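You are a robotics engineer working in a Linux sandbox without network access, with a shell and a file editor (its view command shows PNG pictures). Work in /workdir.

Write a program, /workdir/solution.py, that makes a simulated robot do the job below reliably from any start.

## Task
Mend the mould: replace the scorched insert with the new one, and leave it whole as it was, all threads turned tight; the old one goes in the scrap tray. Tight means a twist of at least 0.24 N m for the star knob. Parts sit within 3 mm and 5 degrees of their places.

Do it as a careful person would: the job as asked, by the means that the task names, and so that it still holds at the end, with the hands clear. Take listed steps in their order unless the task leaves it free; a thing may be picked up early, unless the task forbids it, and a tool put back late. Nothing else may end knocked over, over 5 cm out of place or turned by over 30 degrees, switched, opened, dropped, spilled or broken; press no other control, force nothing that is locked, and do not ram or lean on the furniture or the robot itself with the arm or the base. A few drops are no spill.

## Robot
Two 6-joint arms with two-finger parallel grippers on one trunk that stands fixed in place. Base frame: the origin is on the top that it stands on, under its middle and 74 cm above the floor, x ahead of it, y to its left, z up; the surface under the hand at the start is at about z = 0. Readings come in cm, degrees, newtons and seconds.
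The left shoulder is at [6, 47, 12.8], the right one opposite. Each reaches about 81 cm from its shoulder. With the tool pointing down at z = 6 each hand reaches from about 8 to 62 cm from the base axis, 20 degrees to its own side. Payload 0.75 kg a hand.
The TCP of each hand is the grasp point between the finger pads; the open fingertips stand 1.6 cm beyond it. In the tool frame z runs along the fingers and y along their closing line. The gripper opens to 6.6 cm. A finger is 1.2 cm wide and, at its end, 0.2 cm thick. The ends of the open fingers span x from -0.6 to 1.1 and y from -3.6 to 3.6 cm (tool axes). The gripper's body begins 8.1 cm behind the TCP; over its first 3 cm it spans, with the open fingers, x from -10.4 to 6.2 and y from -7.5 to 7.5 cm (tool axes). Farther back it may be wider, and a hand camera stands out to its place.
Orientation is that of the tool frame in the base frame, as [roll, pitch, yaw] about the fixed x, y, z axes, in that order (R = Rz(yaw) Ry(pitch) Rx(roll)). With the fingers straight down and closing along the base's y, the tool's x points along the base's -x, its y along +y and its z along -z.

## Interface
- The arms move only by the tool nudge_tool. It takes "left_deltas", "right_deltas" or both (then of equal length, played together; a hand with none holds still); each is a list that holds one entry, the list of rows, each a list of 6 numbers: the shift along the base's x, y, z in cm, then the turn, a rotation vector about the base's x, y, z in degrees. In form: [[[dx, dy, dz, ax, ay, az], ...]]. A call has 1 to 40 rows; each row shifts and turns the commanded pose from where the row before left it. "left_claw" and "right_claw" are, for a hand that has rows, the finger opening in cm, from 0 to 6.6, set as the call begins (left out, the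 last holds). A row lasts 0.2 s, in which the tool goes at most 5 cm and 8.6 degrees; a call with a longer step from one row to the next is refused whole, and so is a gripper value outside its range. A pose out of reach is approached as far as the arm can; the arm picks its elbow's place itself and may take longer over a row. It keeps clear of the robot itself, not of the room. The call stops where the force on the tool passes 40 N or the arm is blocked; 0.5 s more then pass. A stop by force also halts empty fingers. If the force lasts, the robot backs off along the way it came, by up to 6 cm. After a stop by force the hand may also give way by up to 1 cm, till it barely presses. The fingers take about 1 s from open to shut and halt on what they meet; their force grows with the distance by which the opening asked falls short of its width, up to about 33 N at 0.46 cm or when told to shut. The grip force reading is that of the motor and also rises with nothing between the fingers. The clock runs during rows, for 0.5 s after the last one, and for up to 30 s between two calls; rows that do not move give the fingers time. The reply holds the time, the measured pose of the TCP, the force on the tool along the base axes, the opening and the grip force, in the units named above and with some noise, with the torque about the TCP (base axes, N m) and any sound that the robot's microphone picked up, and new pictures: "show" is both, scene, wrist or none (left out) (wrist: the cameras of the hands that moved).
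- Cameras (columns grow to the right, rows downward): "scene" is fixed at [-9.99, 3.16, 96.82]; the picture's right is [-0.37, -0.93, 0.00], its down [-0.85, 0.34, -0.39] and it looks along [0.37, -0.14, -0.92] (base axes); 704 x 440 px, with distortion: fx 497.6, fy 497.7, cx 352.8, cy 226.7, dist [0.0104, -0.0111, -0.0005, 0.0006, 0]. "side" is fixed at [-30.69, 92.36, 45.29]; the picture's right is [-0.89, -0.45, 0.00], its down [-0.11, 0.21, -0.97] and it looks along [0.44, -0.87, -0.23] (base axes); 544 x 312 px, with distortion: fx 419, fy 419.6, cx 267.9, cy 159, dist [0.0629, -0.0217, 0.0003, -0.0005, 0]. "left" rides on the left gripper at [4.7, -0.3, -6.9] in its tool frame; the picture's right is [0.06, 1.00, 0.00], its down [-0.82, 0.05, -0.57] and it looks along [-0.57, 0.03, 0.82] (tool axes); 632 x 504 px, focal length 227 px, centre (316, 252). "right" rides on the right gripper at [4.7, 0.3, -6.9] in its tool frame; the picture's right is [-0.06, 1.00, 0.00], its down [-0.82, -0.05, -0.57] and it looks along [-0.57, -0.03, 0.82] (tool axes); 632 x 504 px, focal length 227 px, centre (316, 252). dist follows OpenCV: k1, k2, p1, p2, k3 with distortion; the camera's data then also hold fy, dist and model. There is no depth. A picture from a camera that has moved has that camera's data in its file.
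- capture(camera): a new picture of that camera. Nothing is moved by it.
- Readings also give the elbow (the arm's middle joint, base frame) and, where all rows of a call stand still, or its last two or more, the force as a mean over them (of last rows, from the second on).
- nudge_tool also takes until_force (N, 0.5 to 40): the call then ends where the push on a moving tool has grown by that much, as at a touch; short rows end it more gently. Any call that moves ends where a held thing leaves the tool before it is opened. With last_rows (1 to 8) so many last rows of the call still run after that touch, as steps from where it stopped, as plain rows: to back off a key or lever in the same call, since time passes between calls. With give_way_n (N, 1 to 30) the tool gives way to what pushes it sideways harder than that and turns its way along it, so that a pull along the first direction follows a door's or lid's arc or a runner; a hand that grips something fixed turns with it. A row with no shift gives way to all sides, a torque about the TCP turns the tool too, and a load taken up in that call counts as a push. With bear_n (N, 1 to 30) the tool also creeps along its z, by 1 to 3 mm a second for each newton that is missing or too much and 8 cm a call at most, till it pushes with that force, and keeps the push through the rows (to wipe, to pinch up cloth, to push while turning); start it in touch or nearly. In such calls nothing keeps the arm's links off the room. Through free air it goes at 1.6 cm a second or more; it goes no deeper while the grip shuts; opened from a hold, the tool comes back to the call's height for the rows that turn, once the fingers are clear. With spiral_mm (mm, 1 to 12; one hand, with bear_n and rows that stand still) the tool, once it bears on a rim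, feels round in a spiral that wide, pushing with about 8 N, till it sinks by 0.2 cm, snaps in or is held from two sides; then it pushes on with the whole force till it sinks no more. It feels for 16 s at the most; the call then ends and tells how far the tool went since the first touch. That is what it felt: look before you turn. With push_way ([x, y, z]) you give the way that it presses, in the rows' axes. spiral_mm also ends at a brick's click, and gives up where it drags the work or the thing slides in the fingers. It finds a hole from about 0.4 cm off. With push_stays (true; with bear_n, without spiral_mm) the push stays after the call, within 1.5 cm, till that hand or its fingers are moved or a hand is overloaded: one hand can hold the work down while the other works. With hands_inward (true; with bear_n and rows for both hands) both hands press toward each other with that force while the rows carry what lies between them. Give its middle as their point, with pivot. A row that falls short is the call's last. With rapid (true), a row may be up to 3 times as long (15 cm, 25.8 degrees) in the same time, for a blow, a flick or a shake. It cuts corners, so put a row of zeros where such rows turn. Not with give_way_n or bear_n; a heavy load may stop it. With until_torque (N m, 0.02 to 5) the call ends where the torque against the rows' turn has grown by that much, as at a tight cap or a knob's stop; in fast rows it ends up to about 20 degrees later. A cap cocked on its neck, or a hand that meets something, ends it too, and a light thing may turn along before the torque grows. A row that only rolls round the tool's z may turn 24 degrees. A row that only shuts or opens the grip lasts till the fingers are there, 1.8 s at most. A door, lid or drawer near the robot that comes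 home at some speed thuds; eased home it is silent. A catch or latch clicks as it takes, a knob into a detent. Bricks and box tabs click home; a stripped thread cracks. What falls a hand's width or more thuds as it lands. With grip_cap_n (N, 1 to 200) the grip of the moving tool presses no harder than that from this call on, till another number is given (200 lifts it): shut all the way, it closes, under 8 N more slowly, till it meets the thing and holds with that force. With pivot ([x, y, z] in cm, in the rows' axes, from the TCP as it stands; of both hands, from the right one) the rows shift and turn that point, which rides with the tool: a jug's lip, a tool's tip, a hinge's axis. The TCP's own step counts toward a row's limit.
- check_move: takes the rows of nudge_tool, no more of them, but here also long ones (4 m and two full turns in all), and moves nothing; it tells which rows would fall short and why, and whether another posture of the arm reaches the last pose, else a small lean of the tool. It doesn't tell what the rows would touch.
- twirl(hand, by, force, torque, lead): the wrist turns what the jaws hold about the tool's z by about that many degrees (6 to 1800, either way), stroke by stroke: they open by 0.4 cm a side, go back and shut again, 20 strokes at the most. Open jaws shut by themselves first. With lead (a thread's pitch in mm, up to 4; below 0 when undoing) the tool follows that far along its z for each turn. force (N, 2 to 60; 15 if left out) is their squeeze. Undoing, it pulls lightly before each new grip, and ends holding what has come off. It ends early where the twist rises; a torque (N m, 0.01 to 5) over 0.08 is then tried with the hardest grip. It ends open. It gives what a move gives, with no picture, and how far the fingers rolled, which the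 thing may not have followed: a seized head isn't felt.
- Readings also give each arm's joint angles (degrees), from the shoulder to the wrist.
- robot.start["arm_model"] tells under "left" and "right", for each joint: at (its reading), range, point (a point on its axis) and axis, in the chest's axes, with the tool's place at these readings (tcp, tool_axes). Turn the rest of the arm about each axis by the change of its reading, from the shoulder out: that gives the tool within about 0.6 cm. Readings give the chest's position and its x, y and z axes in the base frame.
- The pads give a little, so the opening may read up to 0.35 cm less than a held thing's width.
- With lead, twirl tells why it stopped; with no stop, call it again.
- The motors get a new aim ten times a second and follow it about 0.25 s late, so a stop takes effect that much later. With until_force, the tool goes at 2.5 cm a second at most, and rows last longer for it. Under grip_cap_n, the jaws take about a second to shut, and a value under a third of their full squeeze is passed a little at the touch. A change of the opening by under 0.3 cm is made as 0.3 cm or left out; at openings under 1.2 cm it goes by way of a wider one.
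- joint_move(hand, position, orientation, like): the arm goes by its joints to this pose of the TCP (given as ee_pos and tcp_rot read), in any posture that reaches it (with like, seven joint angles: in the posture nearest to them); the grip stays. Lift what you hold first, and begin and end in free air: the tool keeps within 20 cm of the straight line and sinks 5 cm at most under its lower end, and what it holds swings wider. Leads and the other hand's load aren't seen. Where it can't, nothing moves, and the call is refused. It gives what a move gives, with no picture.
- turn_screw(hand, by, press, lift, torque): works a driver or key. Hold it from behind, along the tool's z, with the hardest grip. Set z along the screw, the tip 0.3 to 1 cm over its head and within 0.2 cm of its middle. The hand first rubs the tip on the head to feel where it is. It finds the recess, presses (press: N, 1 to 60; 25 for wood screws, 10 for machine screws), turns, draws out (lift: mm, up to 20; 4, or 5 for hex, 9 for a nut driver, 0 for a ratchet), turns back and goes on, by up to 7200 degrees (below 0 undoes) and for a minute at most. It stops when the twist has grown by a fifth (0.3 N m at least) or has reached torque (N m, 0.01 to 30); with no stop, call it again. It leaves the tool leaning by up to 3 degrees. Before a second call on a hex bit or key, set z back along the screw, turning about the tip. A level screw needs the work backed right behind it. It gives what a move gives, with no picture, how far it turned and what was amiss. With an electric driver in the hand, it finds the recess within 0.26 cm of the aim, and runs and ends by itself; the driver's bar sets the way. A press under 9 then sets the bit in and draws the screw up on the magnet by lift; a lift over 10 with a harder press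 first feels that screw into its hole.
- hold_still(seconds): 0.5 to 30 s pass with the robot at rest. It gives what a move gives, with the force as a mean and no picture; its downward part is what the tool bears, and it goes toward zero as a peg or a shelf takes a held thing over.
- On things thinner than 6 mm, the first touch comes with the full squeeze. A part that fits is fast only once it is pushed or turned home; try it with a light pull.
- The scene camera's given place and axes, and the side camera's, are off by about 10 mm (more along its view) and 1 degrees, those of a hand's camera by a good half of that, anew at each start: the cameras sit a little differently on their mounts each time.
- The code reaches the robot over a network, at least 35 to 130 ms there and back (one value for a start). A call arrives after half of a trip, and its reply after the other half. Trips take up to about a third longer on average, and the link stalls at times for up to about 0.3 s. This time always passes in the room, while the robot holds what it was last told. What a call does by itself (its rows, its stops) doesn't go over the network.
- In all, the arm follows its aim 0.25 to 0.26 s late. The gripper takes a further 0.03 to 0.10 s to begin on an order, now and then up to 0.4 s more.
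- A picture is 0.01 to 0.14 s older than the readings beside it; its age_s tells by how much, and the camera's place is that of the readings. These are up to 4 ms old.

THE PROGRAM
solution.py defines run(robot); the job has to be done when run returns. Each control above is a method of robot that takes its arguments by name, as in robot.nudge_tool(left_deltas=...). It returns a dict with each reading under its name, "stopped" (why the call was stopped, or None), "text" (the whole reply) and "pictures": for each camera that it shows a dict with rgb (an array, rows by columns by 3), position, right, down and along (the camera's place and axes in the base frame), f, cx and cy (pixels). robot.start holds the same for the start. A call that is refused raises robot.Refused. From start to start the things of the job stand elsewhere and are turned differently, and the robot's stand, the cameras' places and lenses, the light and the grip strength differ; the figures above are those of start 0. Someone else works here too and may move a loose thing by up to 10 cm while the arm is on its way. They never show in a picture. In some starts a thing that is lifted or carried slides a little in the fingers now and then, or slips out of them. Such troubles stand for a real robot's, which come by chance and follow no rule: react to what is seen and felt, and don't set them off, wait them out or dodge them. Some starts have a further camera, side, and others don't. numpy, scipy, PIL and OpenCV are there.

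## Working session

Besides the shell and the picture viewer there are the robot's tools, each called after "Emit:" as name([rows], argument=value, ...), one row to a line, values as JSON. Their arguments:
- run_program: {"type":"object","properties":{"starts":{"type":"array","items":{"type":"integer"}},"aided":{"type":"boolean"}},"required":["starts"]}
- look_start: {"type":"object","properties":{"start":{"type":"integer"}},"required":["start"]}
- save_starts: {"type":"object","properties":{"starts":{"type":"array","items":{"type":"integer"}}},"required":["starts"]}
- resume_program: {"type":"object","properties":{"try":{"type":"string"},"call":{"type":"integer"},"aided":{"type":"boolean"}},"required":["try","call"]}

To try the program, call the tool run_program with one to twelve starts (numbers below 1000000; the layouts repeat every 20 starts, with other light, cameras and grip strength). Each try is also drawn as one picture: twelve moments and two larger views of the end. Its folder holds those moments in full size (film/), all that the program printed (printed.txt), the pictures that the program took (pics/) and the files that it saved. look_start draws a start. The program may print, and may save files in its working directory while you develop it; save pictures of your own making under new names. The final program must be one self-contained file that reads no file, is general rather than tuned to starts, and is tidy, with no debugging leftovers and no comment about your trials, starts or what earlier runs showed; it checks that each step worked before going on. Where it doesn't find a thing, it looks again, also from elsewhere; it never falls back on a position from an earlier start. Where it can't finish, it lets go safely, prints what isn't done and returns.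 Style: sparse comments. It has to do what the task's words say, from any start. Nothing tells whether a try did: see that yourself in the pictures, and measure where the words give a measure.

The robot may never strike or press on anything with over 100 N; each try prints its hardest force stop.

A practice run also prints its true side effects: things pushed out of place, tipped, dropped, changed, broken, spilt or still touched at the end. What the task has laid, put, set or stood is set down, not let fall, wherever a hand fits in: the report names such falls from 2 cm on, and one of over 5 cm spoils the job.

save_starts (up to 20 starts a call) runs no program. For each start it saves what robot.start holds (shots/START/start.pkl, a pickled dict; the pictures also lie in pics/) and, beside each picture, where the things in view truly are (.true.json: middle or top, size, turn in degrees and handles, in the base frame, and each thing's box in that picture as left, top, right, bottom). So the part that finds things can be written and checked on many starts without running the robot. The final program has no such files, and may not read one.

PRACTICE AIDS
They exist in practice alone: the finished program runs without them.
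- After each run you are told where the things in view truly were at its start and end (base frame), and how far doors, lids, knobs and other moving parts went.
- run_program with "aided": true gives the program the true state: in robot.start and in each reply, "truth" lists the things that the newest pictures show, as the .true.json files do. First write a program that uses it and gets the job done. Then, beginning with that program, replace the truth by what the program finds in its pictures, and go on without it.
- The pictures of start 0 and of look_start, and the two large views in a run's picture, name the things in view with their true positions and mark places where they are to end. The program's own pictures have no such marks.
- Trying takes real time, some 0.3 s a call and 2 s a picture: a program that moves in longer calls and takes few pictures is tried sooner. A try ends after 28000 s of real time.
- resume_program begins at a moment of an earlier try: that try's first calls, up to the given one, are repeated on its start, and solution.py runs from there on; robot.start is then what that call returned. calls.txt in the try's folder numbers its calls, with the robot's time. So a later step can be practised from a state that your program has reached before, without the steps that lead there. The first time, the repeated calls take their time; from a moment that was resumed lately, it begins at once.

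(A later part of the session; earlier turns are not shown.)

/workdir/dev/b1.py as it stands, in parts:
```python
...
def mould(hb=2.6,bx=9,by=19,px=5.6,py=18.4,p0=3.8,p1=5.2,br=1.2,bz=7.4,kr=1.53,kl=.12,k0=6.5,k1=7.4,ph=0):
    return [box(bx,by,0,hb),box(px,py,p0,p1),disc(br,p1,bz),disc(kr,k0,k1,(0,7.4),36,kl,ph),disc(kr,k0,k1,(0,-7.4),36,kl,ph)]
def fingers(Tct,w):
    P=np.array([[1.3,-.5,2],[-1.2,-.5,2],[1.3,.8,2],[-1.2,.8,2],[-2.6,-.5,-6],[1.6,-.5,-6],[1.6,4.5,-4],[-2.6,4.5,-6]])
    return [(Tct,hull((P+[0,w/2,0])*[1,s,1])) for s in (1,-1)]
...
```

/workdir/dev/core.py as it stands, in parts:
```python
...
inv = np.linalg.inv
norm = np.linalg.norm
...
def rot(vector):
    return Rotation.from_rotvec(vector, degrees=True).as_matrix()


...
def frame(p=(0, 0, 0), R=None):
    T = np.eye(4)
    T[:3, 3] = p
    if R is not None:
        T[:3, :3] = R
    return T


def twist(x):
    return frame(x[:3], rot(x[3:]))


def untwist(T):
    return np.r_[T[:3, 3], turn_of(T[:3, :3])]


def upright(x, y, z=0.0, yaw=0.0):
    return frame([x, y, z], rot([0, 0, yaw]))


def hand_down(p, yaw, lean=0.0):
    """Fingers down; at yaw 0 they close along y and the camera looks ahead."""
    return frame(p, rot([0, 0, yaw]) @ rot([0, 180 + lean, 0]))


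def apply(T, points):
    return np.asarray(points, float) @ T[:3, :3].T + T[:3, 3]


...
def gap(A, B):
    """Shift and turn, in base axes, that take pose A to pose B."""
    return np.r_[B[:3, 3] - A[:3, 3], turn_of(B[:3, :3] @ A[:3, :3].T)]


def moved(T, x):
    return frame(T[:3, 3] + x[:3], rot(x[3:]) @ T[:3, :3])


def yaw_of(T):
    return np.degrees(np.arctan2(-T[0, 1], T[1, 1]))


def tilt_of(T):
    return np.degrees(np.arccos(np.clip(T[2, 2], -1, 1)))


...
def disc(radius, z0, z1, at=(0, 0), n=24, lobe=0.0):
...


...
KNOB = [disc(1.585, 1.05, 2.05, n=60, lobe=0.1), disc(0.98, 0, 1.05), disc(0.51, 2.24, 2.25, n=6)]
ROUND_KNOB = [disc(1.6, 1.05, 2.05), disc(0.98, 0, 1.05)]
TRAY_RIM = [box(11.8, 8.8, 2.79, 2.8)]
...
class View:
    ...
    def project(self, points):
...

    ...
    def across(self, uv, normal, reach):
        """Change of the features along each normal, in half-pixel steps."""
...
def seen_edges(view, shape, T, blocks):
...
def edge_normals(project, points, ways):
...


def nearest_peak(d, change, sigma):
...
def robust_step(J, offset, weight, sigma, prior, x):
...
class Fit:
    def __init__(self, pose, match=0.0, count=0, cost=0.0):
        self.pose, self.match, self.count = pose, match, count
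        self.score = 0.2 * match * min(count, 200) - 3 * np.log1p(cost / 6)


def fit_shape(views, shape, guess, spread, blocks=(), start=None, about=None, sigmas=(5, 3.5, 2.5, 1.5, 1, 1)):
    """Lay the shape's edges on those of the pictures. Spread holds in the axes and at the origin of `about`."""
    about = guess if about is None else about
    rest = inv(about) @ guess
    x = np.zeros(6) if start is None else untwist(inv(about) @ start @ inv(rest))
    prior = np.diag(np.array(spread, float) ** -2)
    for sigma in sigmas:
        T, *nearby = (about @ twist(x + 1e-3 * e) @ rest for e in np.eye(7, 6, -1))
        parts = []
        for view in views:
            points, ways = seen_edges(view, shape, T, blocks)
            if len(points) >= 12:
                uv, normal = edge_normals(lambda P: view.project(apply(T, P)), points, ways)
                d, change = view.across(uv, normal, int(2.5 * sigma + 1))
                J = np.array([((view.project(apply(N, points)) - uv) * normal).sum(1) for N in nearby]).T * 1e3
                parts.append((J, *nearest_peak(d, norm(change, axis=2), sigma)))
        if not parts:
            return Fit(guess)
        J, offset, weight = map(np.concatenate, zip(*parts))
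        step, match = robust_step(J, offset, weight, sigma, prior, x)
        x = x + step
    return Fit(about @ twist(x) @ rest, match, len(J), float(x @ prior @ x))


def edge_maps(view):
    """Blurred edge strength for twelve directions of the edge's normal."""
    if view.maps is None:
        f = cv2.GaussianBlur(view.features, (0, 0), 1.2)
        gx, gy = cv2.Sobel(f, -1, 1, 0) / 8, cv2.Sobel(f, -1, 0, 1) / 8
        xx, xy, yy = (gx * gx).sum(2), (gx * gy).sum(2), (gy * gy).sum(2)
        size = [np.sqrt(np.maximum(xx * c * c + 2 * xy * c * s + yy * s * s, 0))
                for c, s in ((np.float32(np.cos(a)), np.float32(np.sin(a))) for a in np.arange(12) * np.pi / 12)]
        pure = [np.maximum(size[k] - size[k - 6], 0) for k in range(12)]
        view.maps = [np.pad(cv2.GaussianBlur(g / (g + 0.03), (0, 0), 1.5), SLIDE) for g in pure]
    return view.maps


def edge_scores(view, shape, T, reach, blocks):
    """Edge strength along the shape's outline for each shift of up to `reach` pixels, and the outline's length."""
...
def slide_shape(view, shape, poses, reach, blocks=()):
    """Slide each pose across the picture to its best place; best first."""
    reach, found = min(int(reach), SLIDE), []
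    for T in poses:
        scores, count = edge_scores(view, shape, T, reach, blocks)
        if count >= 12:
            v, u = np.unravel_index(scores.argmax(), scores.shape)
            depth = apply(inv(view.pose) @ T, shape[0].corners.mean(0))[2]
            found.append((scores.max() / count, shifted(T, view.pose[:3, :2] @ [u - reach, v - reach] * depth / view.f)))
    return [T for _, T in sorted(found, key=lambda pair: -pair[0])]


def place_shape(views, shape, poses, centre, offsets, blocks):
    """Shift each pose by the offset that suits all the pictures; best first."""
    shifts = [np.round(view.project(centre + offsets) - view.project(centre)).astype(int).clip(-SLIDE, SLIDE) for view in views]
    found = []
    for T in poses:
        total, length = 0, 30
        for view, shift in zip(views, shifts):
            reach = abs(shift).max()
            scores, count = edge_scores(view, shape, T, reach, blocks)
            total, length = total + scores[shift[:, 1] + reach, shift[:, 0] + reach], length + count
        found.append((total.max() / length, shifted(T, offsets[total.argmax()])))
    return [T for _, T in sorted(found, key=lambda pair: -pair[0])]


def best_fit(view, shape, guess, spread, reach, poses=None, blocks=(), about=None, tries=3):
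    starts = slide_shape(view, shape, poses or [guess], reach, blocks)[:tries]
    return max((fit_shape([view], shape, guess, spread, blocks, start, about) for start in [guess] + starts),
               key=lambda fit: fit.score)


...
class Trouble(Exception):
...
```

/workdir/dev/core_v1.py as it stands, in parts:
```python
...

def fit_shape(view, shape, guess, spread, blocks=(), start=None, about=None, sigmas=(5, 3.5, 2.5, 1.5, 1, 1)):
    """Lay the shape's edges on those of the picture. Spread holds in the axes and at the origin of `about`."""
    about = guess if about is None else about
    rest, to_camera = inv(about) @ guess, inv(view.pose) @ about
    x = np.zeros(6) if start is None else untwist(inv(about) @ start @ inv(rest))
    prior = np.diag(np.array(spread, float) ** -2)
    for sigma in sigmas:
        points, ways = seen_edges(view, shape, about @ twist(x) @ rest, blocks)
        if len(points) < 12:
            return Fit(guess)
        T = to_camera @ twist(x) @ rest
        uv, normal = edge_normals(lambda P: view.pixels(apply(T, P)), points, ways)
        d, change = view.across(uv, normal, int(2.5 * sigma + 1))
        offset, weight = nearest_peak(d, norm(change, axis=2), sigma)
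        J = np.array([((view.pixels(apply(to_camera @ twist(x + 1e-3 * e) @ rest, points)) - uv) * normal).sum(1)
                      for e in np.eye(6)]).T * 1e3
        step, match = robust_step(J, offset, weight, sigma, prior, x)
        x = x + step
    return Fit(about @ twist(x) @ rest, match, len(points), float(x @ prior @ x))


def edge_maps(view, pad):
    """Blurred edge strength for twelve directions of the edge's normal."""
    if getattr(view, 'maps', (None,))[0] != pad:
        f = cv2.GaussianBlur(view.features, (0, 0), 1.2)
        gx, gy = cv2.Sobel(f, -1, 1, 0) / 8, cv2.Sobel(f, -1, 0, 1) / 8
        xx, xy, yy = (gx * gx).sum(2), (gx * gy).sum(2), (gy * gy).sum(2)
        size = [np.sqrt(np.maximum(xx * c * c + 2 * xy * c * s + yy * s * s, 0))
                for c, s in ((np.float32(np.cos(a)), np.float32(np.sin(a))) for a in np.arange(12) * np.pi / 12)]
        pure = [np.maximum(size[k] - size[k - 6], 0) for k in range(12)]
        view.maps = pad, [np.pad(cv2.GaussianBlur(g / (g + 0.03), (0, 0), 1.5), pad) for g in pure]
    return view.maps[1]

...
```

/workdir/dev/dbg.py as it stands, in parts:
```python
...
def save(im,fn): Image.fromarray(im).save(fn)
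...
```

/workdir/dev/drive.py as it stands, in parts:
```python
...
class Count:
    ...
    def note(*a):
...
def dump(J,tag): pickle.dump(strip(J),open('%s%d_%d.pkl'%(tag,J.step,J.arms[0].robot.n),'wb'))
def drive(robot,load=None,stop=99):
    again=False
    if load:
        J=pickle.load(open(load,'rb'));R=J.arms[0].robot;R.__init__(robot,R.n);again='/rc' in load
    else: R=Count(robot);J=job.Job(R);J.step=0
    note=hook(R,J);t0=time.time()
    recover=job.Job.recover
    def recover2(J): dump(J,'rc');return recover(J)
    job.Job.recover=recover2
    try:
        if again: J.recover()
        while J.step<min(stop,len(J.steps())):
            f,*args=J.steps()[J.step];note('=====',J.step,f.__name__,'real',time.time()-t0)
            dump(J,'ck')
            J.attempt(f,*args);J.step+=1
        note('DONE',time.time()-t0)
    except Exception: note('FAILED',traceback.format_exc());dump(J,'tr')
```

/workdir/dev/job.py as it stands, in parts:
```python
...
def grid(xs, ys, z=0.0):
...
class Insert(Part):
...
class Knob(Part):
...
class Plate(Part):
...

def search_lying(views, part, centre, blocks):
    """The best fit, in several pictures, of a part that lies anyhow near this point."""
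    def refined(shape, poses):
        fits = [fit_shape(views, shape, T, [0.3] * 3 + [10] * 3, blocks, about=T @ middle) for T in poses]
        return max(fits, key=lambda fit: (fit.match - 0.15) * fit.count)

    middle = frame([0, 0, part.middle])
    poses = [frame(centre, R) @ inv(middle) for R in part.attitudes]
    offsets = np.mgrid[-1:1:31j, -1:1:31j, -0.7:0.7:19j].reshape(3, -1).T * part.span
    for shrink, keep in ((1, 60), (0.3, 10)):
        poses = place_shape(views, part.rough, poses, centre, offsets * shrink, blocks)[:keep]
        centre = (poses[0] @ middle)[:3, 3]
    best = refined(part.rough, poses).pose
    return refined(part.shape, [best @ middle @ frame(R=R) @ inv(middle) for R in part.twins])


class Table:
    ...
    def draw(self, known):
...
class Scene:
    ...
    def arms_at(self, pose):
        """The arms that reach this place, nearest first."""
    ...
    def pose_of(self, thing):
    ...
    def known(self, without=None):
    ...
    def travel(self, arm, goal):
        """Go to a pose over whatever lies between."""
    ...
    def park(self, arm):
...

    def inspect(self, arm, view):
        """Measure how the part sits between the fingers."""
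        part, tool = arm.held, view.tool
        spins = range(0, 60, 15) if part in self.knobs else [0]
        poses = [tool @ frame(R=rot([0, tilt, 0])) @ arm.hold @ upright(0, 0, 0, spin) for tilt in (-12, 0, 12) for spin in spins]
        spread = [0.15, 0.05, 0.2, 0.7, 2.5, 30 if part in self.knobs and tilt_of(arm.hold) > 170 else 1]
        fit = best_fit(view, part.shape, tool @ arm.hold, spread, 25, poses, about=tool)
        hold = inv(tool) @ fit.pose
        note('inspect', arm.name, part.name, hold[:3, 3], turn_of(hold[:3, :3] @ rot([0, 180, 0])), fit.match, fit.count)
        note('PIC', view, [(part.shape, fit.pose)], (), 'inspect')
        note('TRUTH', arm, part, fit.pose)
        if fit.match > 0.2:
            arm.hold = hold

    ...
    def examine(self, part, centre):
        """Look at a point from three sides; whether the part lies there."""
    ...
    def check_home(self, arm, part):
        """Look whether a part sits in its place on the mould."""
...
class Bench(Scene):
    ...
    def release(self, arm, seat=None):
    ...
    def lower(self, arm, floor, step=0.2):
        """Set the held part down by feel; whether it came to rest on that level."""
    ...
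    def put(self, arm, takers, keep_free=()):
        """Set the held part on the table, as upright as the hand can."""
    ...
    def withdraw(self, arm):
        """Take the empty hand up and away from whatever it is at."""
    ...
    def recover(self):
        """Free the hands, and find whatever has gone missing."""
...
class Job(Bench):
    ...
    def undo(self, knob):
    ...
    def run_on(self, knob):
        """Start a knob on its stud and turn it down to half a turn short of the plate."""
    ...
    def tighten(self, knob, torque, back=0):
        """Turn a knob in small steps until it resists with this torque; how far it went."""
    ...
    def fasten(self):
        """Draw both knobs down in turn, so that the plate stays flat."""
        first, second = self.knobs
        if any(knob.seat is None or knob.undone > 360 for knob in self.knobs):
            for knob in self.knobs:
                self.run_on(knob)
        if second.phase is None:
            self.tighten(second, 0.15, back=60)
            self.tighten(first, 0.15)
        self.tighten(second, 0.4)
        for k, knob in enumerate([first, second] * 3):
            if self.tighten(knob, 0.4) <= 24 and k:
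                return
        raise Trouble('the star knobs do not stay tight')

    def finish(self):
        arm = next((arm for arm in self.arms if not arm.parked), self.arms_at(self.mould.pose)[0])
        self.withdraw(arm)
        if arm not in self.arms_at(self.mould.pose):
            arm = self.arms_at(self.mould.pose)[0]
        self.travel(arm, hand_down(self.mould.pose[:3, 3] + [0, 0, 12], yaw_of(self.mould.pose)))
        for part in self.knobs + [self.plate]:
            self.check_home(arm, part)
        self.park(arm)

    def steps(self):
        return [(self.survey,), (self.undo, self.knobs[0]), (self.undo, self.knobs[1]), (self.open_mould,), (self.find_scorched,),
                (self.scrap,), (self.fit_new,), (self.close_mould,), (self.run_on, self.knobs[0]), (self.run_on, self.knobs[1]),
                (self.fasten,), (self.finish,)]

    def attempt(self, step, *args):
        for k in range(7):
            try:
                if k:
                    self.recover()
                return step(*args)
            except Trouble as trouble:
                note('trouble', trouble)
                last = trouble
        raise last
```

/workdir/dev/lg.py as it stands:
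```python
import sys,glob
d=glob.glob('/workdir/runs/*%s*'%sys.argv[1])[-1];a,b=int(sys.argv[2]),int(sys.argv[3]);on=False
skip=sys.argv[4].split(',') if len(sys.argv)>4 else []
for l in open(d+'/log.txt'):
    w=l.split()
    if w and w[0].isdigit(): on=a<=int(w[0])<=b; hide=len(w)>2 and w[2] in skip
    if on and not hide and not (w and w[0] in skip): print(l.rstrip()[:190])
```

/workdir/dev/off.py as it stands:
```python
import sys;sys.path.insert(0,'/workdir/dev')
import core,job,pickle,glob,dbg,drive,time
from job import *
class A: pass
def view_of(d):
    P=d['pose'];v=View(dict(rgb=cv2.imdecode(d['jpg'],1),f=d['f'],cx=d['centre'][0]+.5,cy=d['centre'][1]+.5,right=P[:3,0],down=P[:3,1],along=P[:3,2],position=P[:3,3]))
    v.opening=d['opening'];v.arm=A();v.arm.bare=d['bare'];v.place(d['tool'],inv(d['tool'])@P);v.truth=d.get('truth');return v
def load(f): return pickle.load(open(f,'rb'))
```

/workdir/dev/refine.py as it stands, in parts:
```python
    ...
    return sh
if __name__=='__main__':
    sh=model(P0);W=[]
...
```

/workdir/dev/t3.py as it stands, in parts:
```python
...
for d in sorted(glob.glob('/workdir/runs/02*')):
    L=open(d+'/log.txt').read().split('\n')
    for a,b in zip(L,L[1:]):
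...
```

```bash
cd /workdir/dev; python3 - <<'EOF'
import re
c=open('core.py').read()
old=c[c.index("def fit_shape(views"):c.index("def edge_maps")]
new='''def fit_shape(view, shape, guess, spread, blocks=(), start=None, about=None, sigmas=(5, 3.5, 2.5, 1.5, 1, 1)):
    """Lay the shape's edges on those of the picture. Spread holds in the axes and at the origin of `about`."""
    about = guess if about is None else about
    rest = inv(about) @ guess
    x = np.zeros(6) if start is None else untwist(inv(about) @ start @ inv(rest))
    prior = np.diag(np.array(spread, float) ** -2)
    for sigma in sigmas:
        T, *nearby = (about @ twist(x + 1e-3 * e) @ rest for e in np.eye(7, 6, -1))
        points, ways = seen_edges(view, shape, T, blocks)
        if len(points) < 12:
            return Fit(guess)
        uv, normal = edge_normals(lambda P: view.project(apply(T, P)), points, ways)
        d, change = view.across(uv, normal, int(2.5 * sigma + 1))
        J = np.array([((view.project(apply(N, points)) - uv) * normal).sum(1) for N in nearby]).T * 1e3
        step, match = robust_step(J, *nearest_peak(d, norm(change, axis=2), sigma), sigma, prior, x)
        x = x + step
    return Fit(about @ twist(x) @ rest, match, len(J), float(x @ prior @ x))


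def fit_jointly(views, shape, pose, middle, blocks):
    """The pose on which several pictures agree; each camera's own pose may be a little off."""
    for turn, sigmas in ((8, (5, 3.5)), (5, (3.5, 2.5)), (3, (2.5, 1.5)), (2, (2.5, 1.5, 1, 1))):
        about = pose @ frame(middle)
        fits = [fit_shape(view, shape, pose, [0.25] * 3 + [turn] * 3, blocks, None, about, sigmas) for view in views]
        counts = np.array([fit.count for fit in fits]) + 1e-6
        changes = np.array([gap(about, fit.pose @ frame(middle)) for fit in fits])
        pose = moved(about, np.average(changes, 0, counts)) @ inv(frame(middle))
    cost = np.average([fit.cost for fit in fits], 0, counts)
    return Fit(pose, np.average([fit.match for fit in fits], 0, counts), int(counts.sum()), cost)


'''
c=c.replace(old,new)
c=c.replace("fit_shape([view],","fit_shape(view,")
c=c.replace('''def place_shape(views, shape, poses, centre, offsets, blocks):
    """Shift each pose by the offset that suits all the pictures; best first."""''','''def place_shape(views, shape, poses, centre, offsets, blocks=(), slack=0):
    """Shift each pose by the offset that suits all the pictures, each within some pixels; best first."""''')
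c=c.replace('''            scores, count = edge_scores(view, shape, T, reach, blocks)
            total, length = total + scores[shift''','''            scores, count = edge_scores(view, shape, T, reach, blocks)
            scores = cv2.dilate(scores, np.ones((2 * slack + 1,) * 2))
            total, length = total + scores[shift''')
open('core.py','w').write(c)
j=open('job.py').read()
j=j.replace("fit_shape([view],","fit_shape(view,")
j=j.replace('''        fits = [fit_shape(views, shape, T, [0.3] * 3 + [10] * 3, blocks, about=T @ middle) for T in poses]
''','''        fits = [fit_jointly(views, shape, T, middle[:3, 3], blocks) for T in poses]
''')
j=j.replace("offsets * shrink, blocks)[:keep]","offsets * shrink, blocks, 3)[:keep]")
old=j[j.index("    def inspect("):j.index("        hold = inv(tool) @ fit.pose")]
new='''    def inspect(self, arm, view):
        """Measure how the part sits between the fingers."""
        part, tool = arm.held, view.tool
        fit = fit_held(view, part, arm.hold)
'''
j=j.replace(old,new)
j=j.replace('''def search_lying(''','''def fit_held(view, part, hold):
    """The best fit of a part between the fingers, as it sat or where it may have slid to."""
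    tool, spins = view.tool, range(0, 60, 15) if part.period == 60 else [0]
    spread = [0.15, 0.05, 0.2, 0.7, 2.5, 30 if part.period == 60 and tilt_of(hold) > 170 else 1]
    kept = best_fit(view, part.shape, tool @ hold, spread, 12, [tool @ hold @ upright(0, 0, 0, a) for a in spins], about=tool)
    poses = [tool @ frame([0, 0, 1 + z], rot([0, tilt, 0])) @ frame([0, 0, -1]) @ inv(tool) @ kept.pose
             for z in (-0.3, 0.2, 0.7, 1.2) for tilt in range(-30, 31, 6)]
    offsets = np.outer(np.arange(-1, 1, 0.04), tool[:3, 0])
    starts = place_shape([view], part.shape, poses, apply(kept.pose, [0, 0, part.middle]), offsets)[:4]
    slid = max((fit_shape(view, part.shape, T, spread, about=tool) for T in starts), key=lambda fit: fit.match)
    return slid if slid.match > kept.match + 0.04 else kept


def search_lying(''')
open('job.py','w').write(j)
EOF
cat > t4.py <<'EOF'
from off import *
import multiprocessing as mp
def one(f):
    d=load(f);v=view_of(d);L=open(f[:f.index('/v/')]+'/log.txt').read().split('\n');n=f[-16:-12]
    l=[l for l in L if ' inspect ' in l and int(l.split()[0])==int(n)][0]
    part=Knob() if 'knob' in l else Plate() if 'plate' in l else Insert()
    t=time.time();fit=fit_held(v,part,d['hold']);t=time.time()-t
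    h=inv(v.tool)@fit.pose;h0=inv(v.tool)@d['fits'][0];g=gap(h0,h)
    return f,l,g,fit.match,t
if __name__=='__main__':
    fs=sorted(sum((glob.glob('/workdir/runs/%s*/v/*inspect.pkl'%a) for a in sys.argv[1:]),[]))
    R=mp.Pool(2).map(one,fs);print(len(R),np.mean([r[4] for r in R]))
    for f,l,g,m,t in R:
        if norm(g[:3])>.08 or norm(g[3:5])>1.2: print(f[14:25],l[:100],'|',g,'%.2f'%m)
EOF
OMP_NUM_THREADS=1 python3 t4.py 021 020
```

```text
273 0.33533807464571663
020_start62  241   431 inspect left insert [-1.16 -0.04  3.03] [  0.36 -21.17  -0.  ] 0.36 108 | [-0.29 -0.    0.03  0.01 -5.86  0.04] 0.44
020_start62  243   434 inspect left insert [-1.16 -0.04  2.96] [  0.34 -21.84  -0.1 ] 0.48 79 | [ -0.48   0.01  -0.11  -0.05 -11.61   0.07] 0.51
020_start71  214   399 inspect right scorched insert [0.   0.01 3.17] [-0.22  0.09  0.09] 0.50 132 | [ 0.15  0.01 -0.07 -0.1   2.58 -0.07] 0.48
021_start73   80   183 inspect left star knob [-0.01  0.01  2.35] [-0.83 -0.41 98.76] 0.41 80 | [ -0.43  -0.01   0.04   0.2  -18.25   0.58] 0.51
021_start74  418   666 inspect right star knob [-0.02  0.03  2.42] [-0.85 -1.22  0.18] 0.45 78 | [ -0.41   0.    -0.     0.07 -17.74   0.83] 0.50
021_start76  215   406 inspect right scorched insert [ 0.07 -0.07  3.22] [-0.1   1.11  0.4 ] 0.36 133 | [-0.07  0.02  0.72  0.   16.01  0.22] 0.65
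021_start76  222   415 inspect right scorched insert [ 0.02 -0.06  3.35] [-0.33 -0.23  0.48] 0.28 133 | [ 0.01  0.01  0.54  0.17 17.53 -0.09] 0.59
```

```bash
cd /workdir/dev; cat > t5.py <<'EOF'
from off import *
ims=[]
for f,part in (('021_start73/v/0080',Knob()),('021_start74/v/0418',Knob()),('020_start62/v/0243',Insert())):
    d=load('/workdir/runs/'+f+'_inspect.pkl');v=view_of(d);fit=fit_held(v,part,d['hold'])
    print([ (t['name'],t['centre'],t['tilt']) for t in d['truth'] if 'knob' in t['name'] or 'insert' in t['name']],d['hold'][:3,3])
    for T in (d['fits'][0],fit.pose): ims.append(dbg.draw(core,v,[(part.shape,T)],4)[1000:1600,960:1560])
dbg.save(dbg.grid(ims[0::2]+ims[1::2],3),'../m1.png')
EOF
python3 t5.py; python3 lg.py 020_start62 228 262 feel
```

```text
[('insert', [39.0, -9.6, 1.2], 0), ('star knob', [31.0, 6.3, 7.8], 1), ('star knob', [31.0, -8.4, 6.3], 0)] [0.03 0.01 2.4 ]
[('insert', [26.2, -7.3, 2.6], 0), ('star knob', [26.1, 1.5, 6.4], 0), ('star knob', [26.2, -13.2, 7.8], 1)] [-0.03  0.03  2.43]
[('insert', [26.0, 8.3, 2.6], 0), ('insert', [26.0, 5.5, 2.6], 0), ('insert', [7.8, 14.0, 2.9], 1), ('insert', [26.0, -0.1, 2.6], 0), ('star knob', [25.7, 20.1, 1.2], 0), ('star knob', [15.1, -3.6, 1.2], 0), ('scorched insert', [26.9, -14.8, 1.6], 0)] [-1.16 -0.04  3.03]
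 229   412 in tray 7.25
 229   412 ===== 6 fit_new real 542.19
 230   413 travel right [ 27.02 -15.06  11.38] [ 18. -33.  20.] yaw 30.00 z 11.38 0 [11.38 11.88 12.38 12.88]
 231   417 travel left [18.   33.01 20.33] [ 8.39  5.8  10.2 ] yaw 51.04 z 10.20 0 [10.2  10.7  90.42 11.7 ]
 233   422 sight left insert [ 8.15  5.66  0.37  0.03 -0.06 53.  ] 0.45 104
      true-fit [ 0.3  -0.18 -0.37] true [8.1, 5.8, 1.2] yaw -127.00 tilt 0 fit tilt 0.06 mould [26.   4.1] -0.00
 234   423 settled left 1 [-0.07  0.03 -0.04  0.14  0.33  0.13]
 235   424 sight left insert [ 8.15  5.67  0.13 -0.04 -0.02 52.01] 0.49 104
      true-fit [ 0.3  -0.2  -0.13] true [8.1, 5.8, 1.2] yaw -127.00 tilt 0 fit tilt 0.04 mould [26.   4.1] -0.00
 235   424 settled left 0 [-0.07  0.03  0.04  0.09  0.25 -0.83]
 237   426 sight left insert [ 8.2   5.7  -0.23  0.34 -0.47 52.62] 0.40 156
      true-fit [ 0.25 -0.22  0.23] true [8.1, 5.8, 1.2] yaw -127.00 tilt 0 fit tilt 0.56 mould [26.   4.1] -0.00
 238   428 settled left 1 [ 0.    0.    0.07 -0.15  0.09  0.18]
 241   431 inspect left insert [-1.16 -0.04  3.03] [  0.36 -21.17  -0.  ] 0.36 108
      true-fit [ 0.17 -0.18  0.17] true [8.1, 5.9, 2.9] yaw -127.00 tilt 0 fit tilt 1.26 mould [26.   4.1] -0.00
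 241   431 travel left [8.24 5.75 4.77] [ 7.99 14.02  4.74] yaw 52.50 z 4.74 0 [4.74 5.24 5.74 8.34]
 243   434 inspect left insert [-1.16 -0.04  2.96] [  0.34 -21.84  -0.1 ] 0.48 79
      true-fit [ 0.16 -0.29  0.07] true [7.8, 14.0, 2.9] yaw -127.00 tilt 1 fit tilt 0.42 mould [26.   4.1] -0.00
 244   435 settled left 1 [-0.04 -0.03  0.   -0.05  0.14 -0.2 ]
 248   440 lower insert -0.05 0
 252   445 sight left insert [ 8.01 13.9   0.24 -0.06  0.   53.92] 0.47 104
      true-fit [ 0.24 -0.23 -0.24] true [7.9, 14.0, 1.2] yaw -126.00 tilt 0 fit tilt 0.06 mould [26.   4.1] -0.00
 253   446 travel left [ 8.19 13.88  6.31] [ 8.01 13.9   9.95] yaw 53.92 z 6.31 0 [6.31 6.81 7.31 7.81]
 255   450 sight left insert [ 8.43 13.52 -0.06  0.03 -0.24 54.21] 0.53 156
      true-fit [-0.18  0.16  0.06] true [7.9, 14.0, 1.2] yaw -126.00 tilt 0 fit tilt 0.23 mould [26.   4.1] -0.00
 256   451 settled left 1 [ 0.01 -0.01  0.01  0.07 -0.18 -0.19]
 257   452 sight left insert [ 8.45 13.65 -0.16 -0.25  0.13 53.73] 0.50 156
      true-fit [-0.2   0.02  0.16] true [7.9, 14.0, 1.2] yaw -126.00 tilt 0 fit tilt 0.27 mould [26.   4.1] -0.00
 257   452 settled left 0 [ 0.02  0.11 -0.05  0.07 -0.18 -0.67]
 259   454 sight left insert [ 8.4  13.73 -0.04 -0.28  0.01 53.4 ] 0.48 156
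      true-fit [-0.15 -0.06  0.04] true [7.9, 14.0, 1.2] yaw -126.00 tilt 0 fit tilt 0.27 mould [26.   4.1] -0.00
 260   456 settled left 1 [ 0.04  0.02 -0.01 -0.1  -0.28 -0.1 ]
```

View /workdir/m1.png

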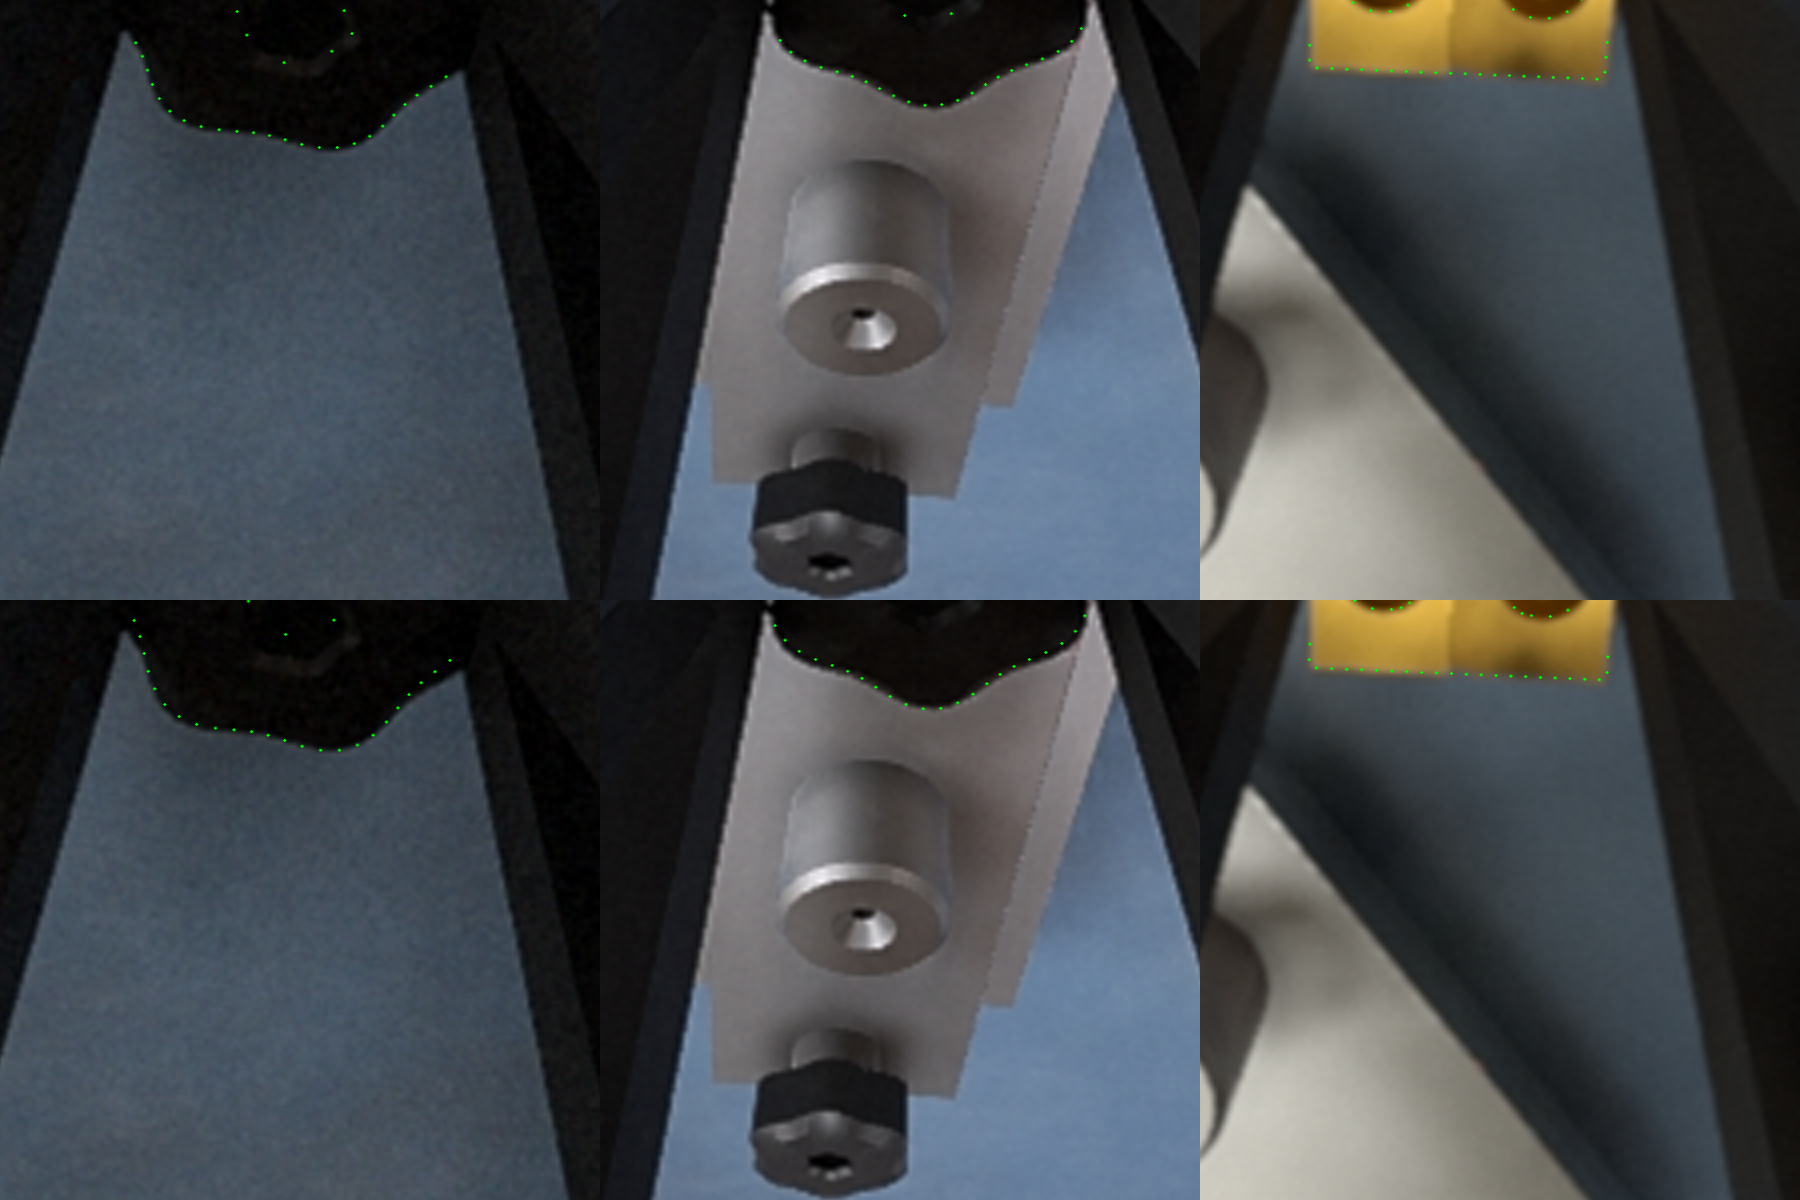

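```bash
cd /workdir/dev; python3 - <<'EOF'
j=open('job.py').read()
j=j.replace('''    slid = max((fit_shape(view, part.shape, T, spread, about=tool) for T in starts), key=lambda fit: fit.match)
    return slid if slid.match > kept.match + 0.04 else kept
''','''    slid = max((fit_shape(view, part.shape, T, spread, about=tool) for T in starts), key=lambda fit: fit.support)
    return slid if slid.support > 1.12 * kept.support else kept
''')
j=j.replace("key=lambda fit: (fit.match - 0.15) * fit.count)","key=lambda fit: fit.support)")
old=j[j.index("    def finish("):j.index("    def steps(")]
new='''    def finish(self):
        for knob in sorted(self.knobs, key=lambda knob: self.arms_at(self.pose_of(knob))[0].parked):
            arm = self.arms_at(self.pose_of(knob))[0]
            if not arm.parked:
                self.withdraw(arm)
            self.travel(arm, hand_down(self.pose_of(knob)[:3, 3] + [0, 0, 6], yaw_of(self.mould.pose)))
            self.check_home(arm, knob)
        self.park(arm)

'''
j=j.replace(old,new)
open('job.py','w').write(j)
c=open('core.py').read()
c=c.replace('''        self.score = 0.2 * match * min(count, 200) - 3 * np.log1p(cost / 6)
''','''        self.cost, self.support = cost, (match - 0.15) * count
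        self.score = 0.2 * match * min(count, 200) - 3 * np.log1p(cost / 6)
''')
c=c.replace("ROUND_KNOB = [disc(1.6, 1.05, 2.05), disc(0.98, 0, 1.05)]","ROUND_KNOB = [disc(1.6, 1.05, 2.05), disc(0.98, 0, 1.05)]")
open('core.py','w').write(c)
EOF
OMP_NUM_THREADS=1 python3 t4.py 021 020
cat > t6.py <<'EOF'
from off import *
import multiprocessing as mp
def one(f):
    d=load(f);J=d['J'];part=J.parts[d['part']];vs=[view_of(x) for x in d['views']];t=time.time()
    fit=search_lying(vs,part,d['centre'],J.known(part));t=time.time()-t
    im=dbg.grid([dbg.draw(core,v,[(part.shape,fit.pose)],2,J.known(part)) for v in vs],3)
    cv2.imwrite('/tmp/ex_%s_%s.jpg'%(f[14:25],f[-16:-12]),im[...,::-1])
    return f[14:],part.name,untwist(fit.pose),'%.1f'%tilt_of(fit.pose),'%.2f'%fit.match,fit.count,'%.0fs'%t
if __name__=='__main__':
    fs=sorted(sum((glob.glob('/workdir/runs/%s*examine.pkl'%a) for a in sys.argv[1:]),[]))
    for r in mp.Pool(2).imap(one,fs): print(*r)
EOF
OMP_NUM_THREADS=1 python3 t6.py '021*/v/0[256]'
```

```text
273 0.3353941807380089
020_start62  243   434 inspect left insert [-1.16 -0.04  2.96] [  0.34 -21.84  -0.1 ] 0.48 79 | [ -0.48   0.01  -0.11  -0.05 -11.61   0.07] 0.51
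020_start71  214   399 inspect right scorched insert [0.   0.01 3.17] [-0.22  0.09  0.09] 0.50 132 | [ 0.15  0.01 -0.07 -0.1   2.58 -0.07] 0.48
021_start76  215   406 inspect right scorched insert [ 0.07 -0.07  3.22] [-0.1   1.11  0.4 ] 0.36 133 | [-0.07  0.02  0.72  0.   16.01  0.22] 0.65
021_start76  222   415 inspect right scorched insert [ 0.02 -0.06  3.35] [-0.33 -0.23  0.48] 0.28 133 | [ 0.01  0.01  0.54  0.17 17.53 -0.09] 0.59
021_start74/v/0625_examine.pkl top plate [  25.76   -5.97    3.98    0.08   -1.51 -178.83] 1.0 0.44 728 36s
021_start75/v/0292_examine.pkl top plate [ 11.26 -10.42   0.13   0.16   0.12 174.12] 0.1 0.49 916 37s
021_start75/v/0639_examine.pkl top plate [26.23  4.42  4.05 -0.17 -1.2   0.24] 1.2 0.31 688 35s
021_start75/v/0678_examine.pkl top plate [26.08  4.33  4.15  0.29 -1.05  0.14] 1.1 0.32 683 35s
021_start76/v/0591_examine.pkl top plate [26.21  4.24  3.92  0.22 -0.69 -0.43] 0.7 0.48 672 33s
```

```bash
cd /workdir/dev; python3 - <<'EOF'
j=open('job.py').read()
old=j[j.index("        self.tighten(second, 0.4)\n"):]
new='''        self.tighten(second, 0.4)
        for k, knob in enumerate([first, second] * 3):
            if self.tighten(knob, 0.4) <= 24 and k:
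                break
        else:
            raise Trouble('the star knobs do not stay tight')
        for knob in (knob, first if knob is second else second):
            arm = self.arms_at(self.pose_of(knob))[0]
            if not arm.parked:
                self.withdraw(arm)
            self.travel(arm, hand_down(self.pose_of(knob)[:3, 3] + [0, 0, 6], yaw_of(self.mould.pose)))
            self.check_home(arm, knob)

    def clear_hands(self):
        for arm in self.arms:
            if arm.held:
                try:
                    self.put(arm, [arm])
                except Trouble:
                    if arm.held:
                        self.lower(arm, 0)
                        self.release(arm)
            if not arm.parked:
                self.withdraw(arm)
                if self.table:
                    self.park(arm)

    def steps(self):
        first, second = self.knobs
        return [('find the parts', self.survey),
                ('take off the first star knob', lambda: self.undo(first)),
                ('take off the second star knob', lambda: self.undo(second)),
                ('lift off the top plate', self.open_mould),
                ('tell the scorched insert', self.find_scorched),
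                ('put it in the scrap tray', self.scrap),
                ('fit the new insert', self.fit_new),
                ('put the top plate back', self.close_mould),
                ('run on the first star knob', lambda: self.run_on(first)),
                ('run on the second star knob', lambda: self.run_on(second)),
                ('tighten both', self.fasten),
                ('clear the hands', self.clear_hands)]

    def attempt(self, step):
        """Do a step, recovering and beginning it again after each trouble; the last trouble if it can't be done."""
        for k in range(7):
            try:
                if k:
                    self.recover()
                return step()
            except Trouble as trouble:
                note('trouble', trouble)
                last = trouble
        return last


def run(robot):
    job = Job(robot)
    steps = job.steps()
    for k, (_, step) in enumerate(steps):
        trouble = job.attempt(step)
        if trouble:
            print(f'Stopped because {trouble}. Not done: ' + ', '.join(what for what, _ in steps[k:]) + '.')
            for thing in job.parts + [job.tray, job.mould]:
                thing.lost = False
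            job.attempt(job.clear_hands)
            return
    print('The mould is mended, and the scorched insert lies in the scrap tray.')
'''
j=j.replace(old,new)
open('job.py','w').write(j)
d=open('drive.py').read()
d=d.replace("f,*args=J.steps()[J.step];note('=====',J.step,f.__name__,'real',time.time()-t0)","w,f=J.steps()[J.step];note('=====',J.step,w,'real',time.time()-t0)")
d=d.replace("J.attempt(f,*args);J.step+=1","t=J.attempt(f)\n            if t: raise t\n            J.step+=1")
d=d.replace("    def recover2(J): dump(J,'rc');return recover(J)","""    count=[0]
    def recover2(J):
        dump(J,'rc');count[0]+=1
        if count[0]>6: raise RuntimeError('too many troubles')
        return recover(J)""")
open('drive.py','w').write(d)
EOF
python3 -c "import drive"
```

```text
(no output)
```

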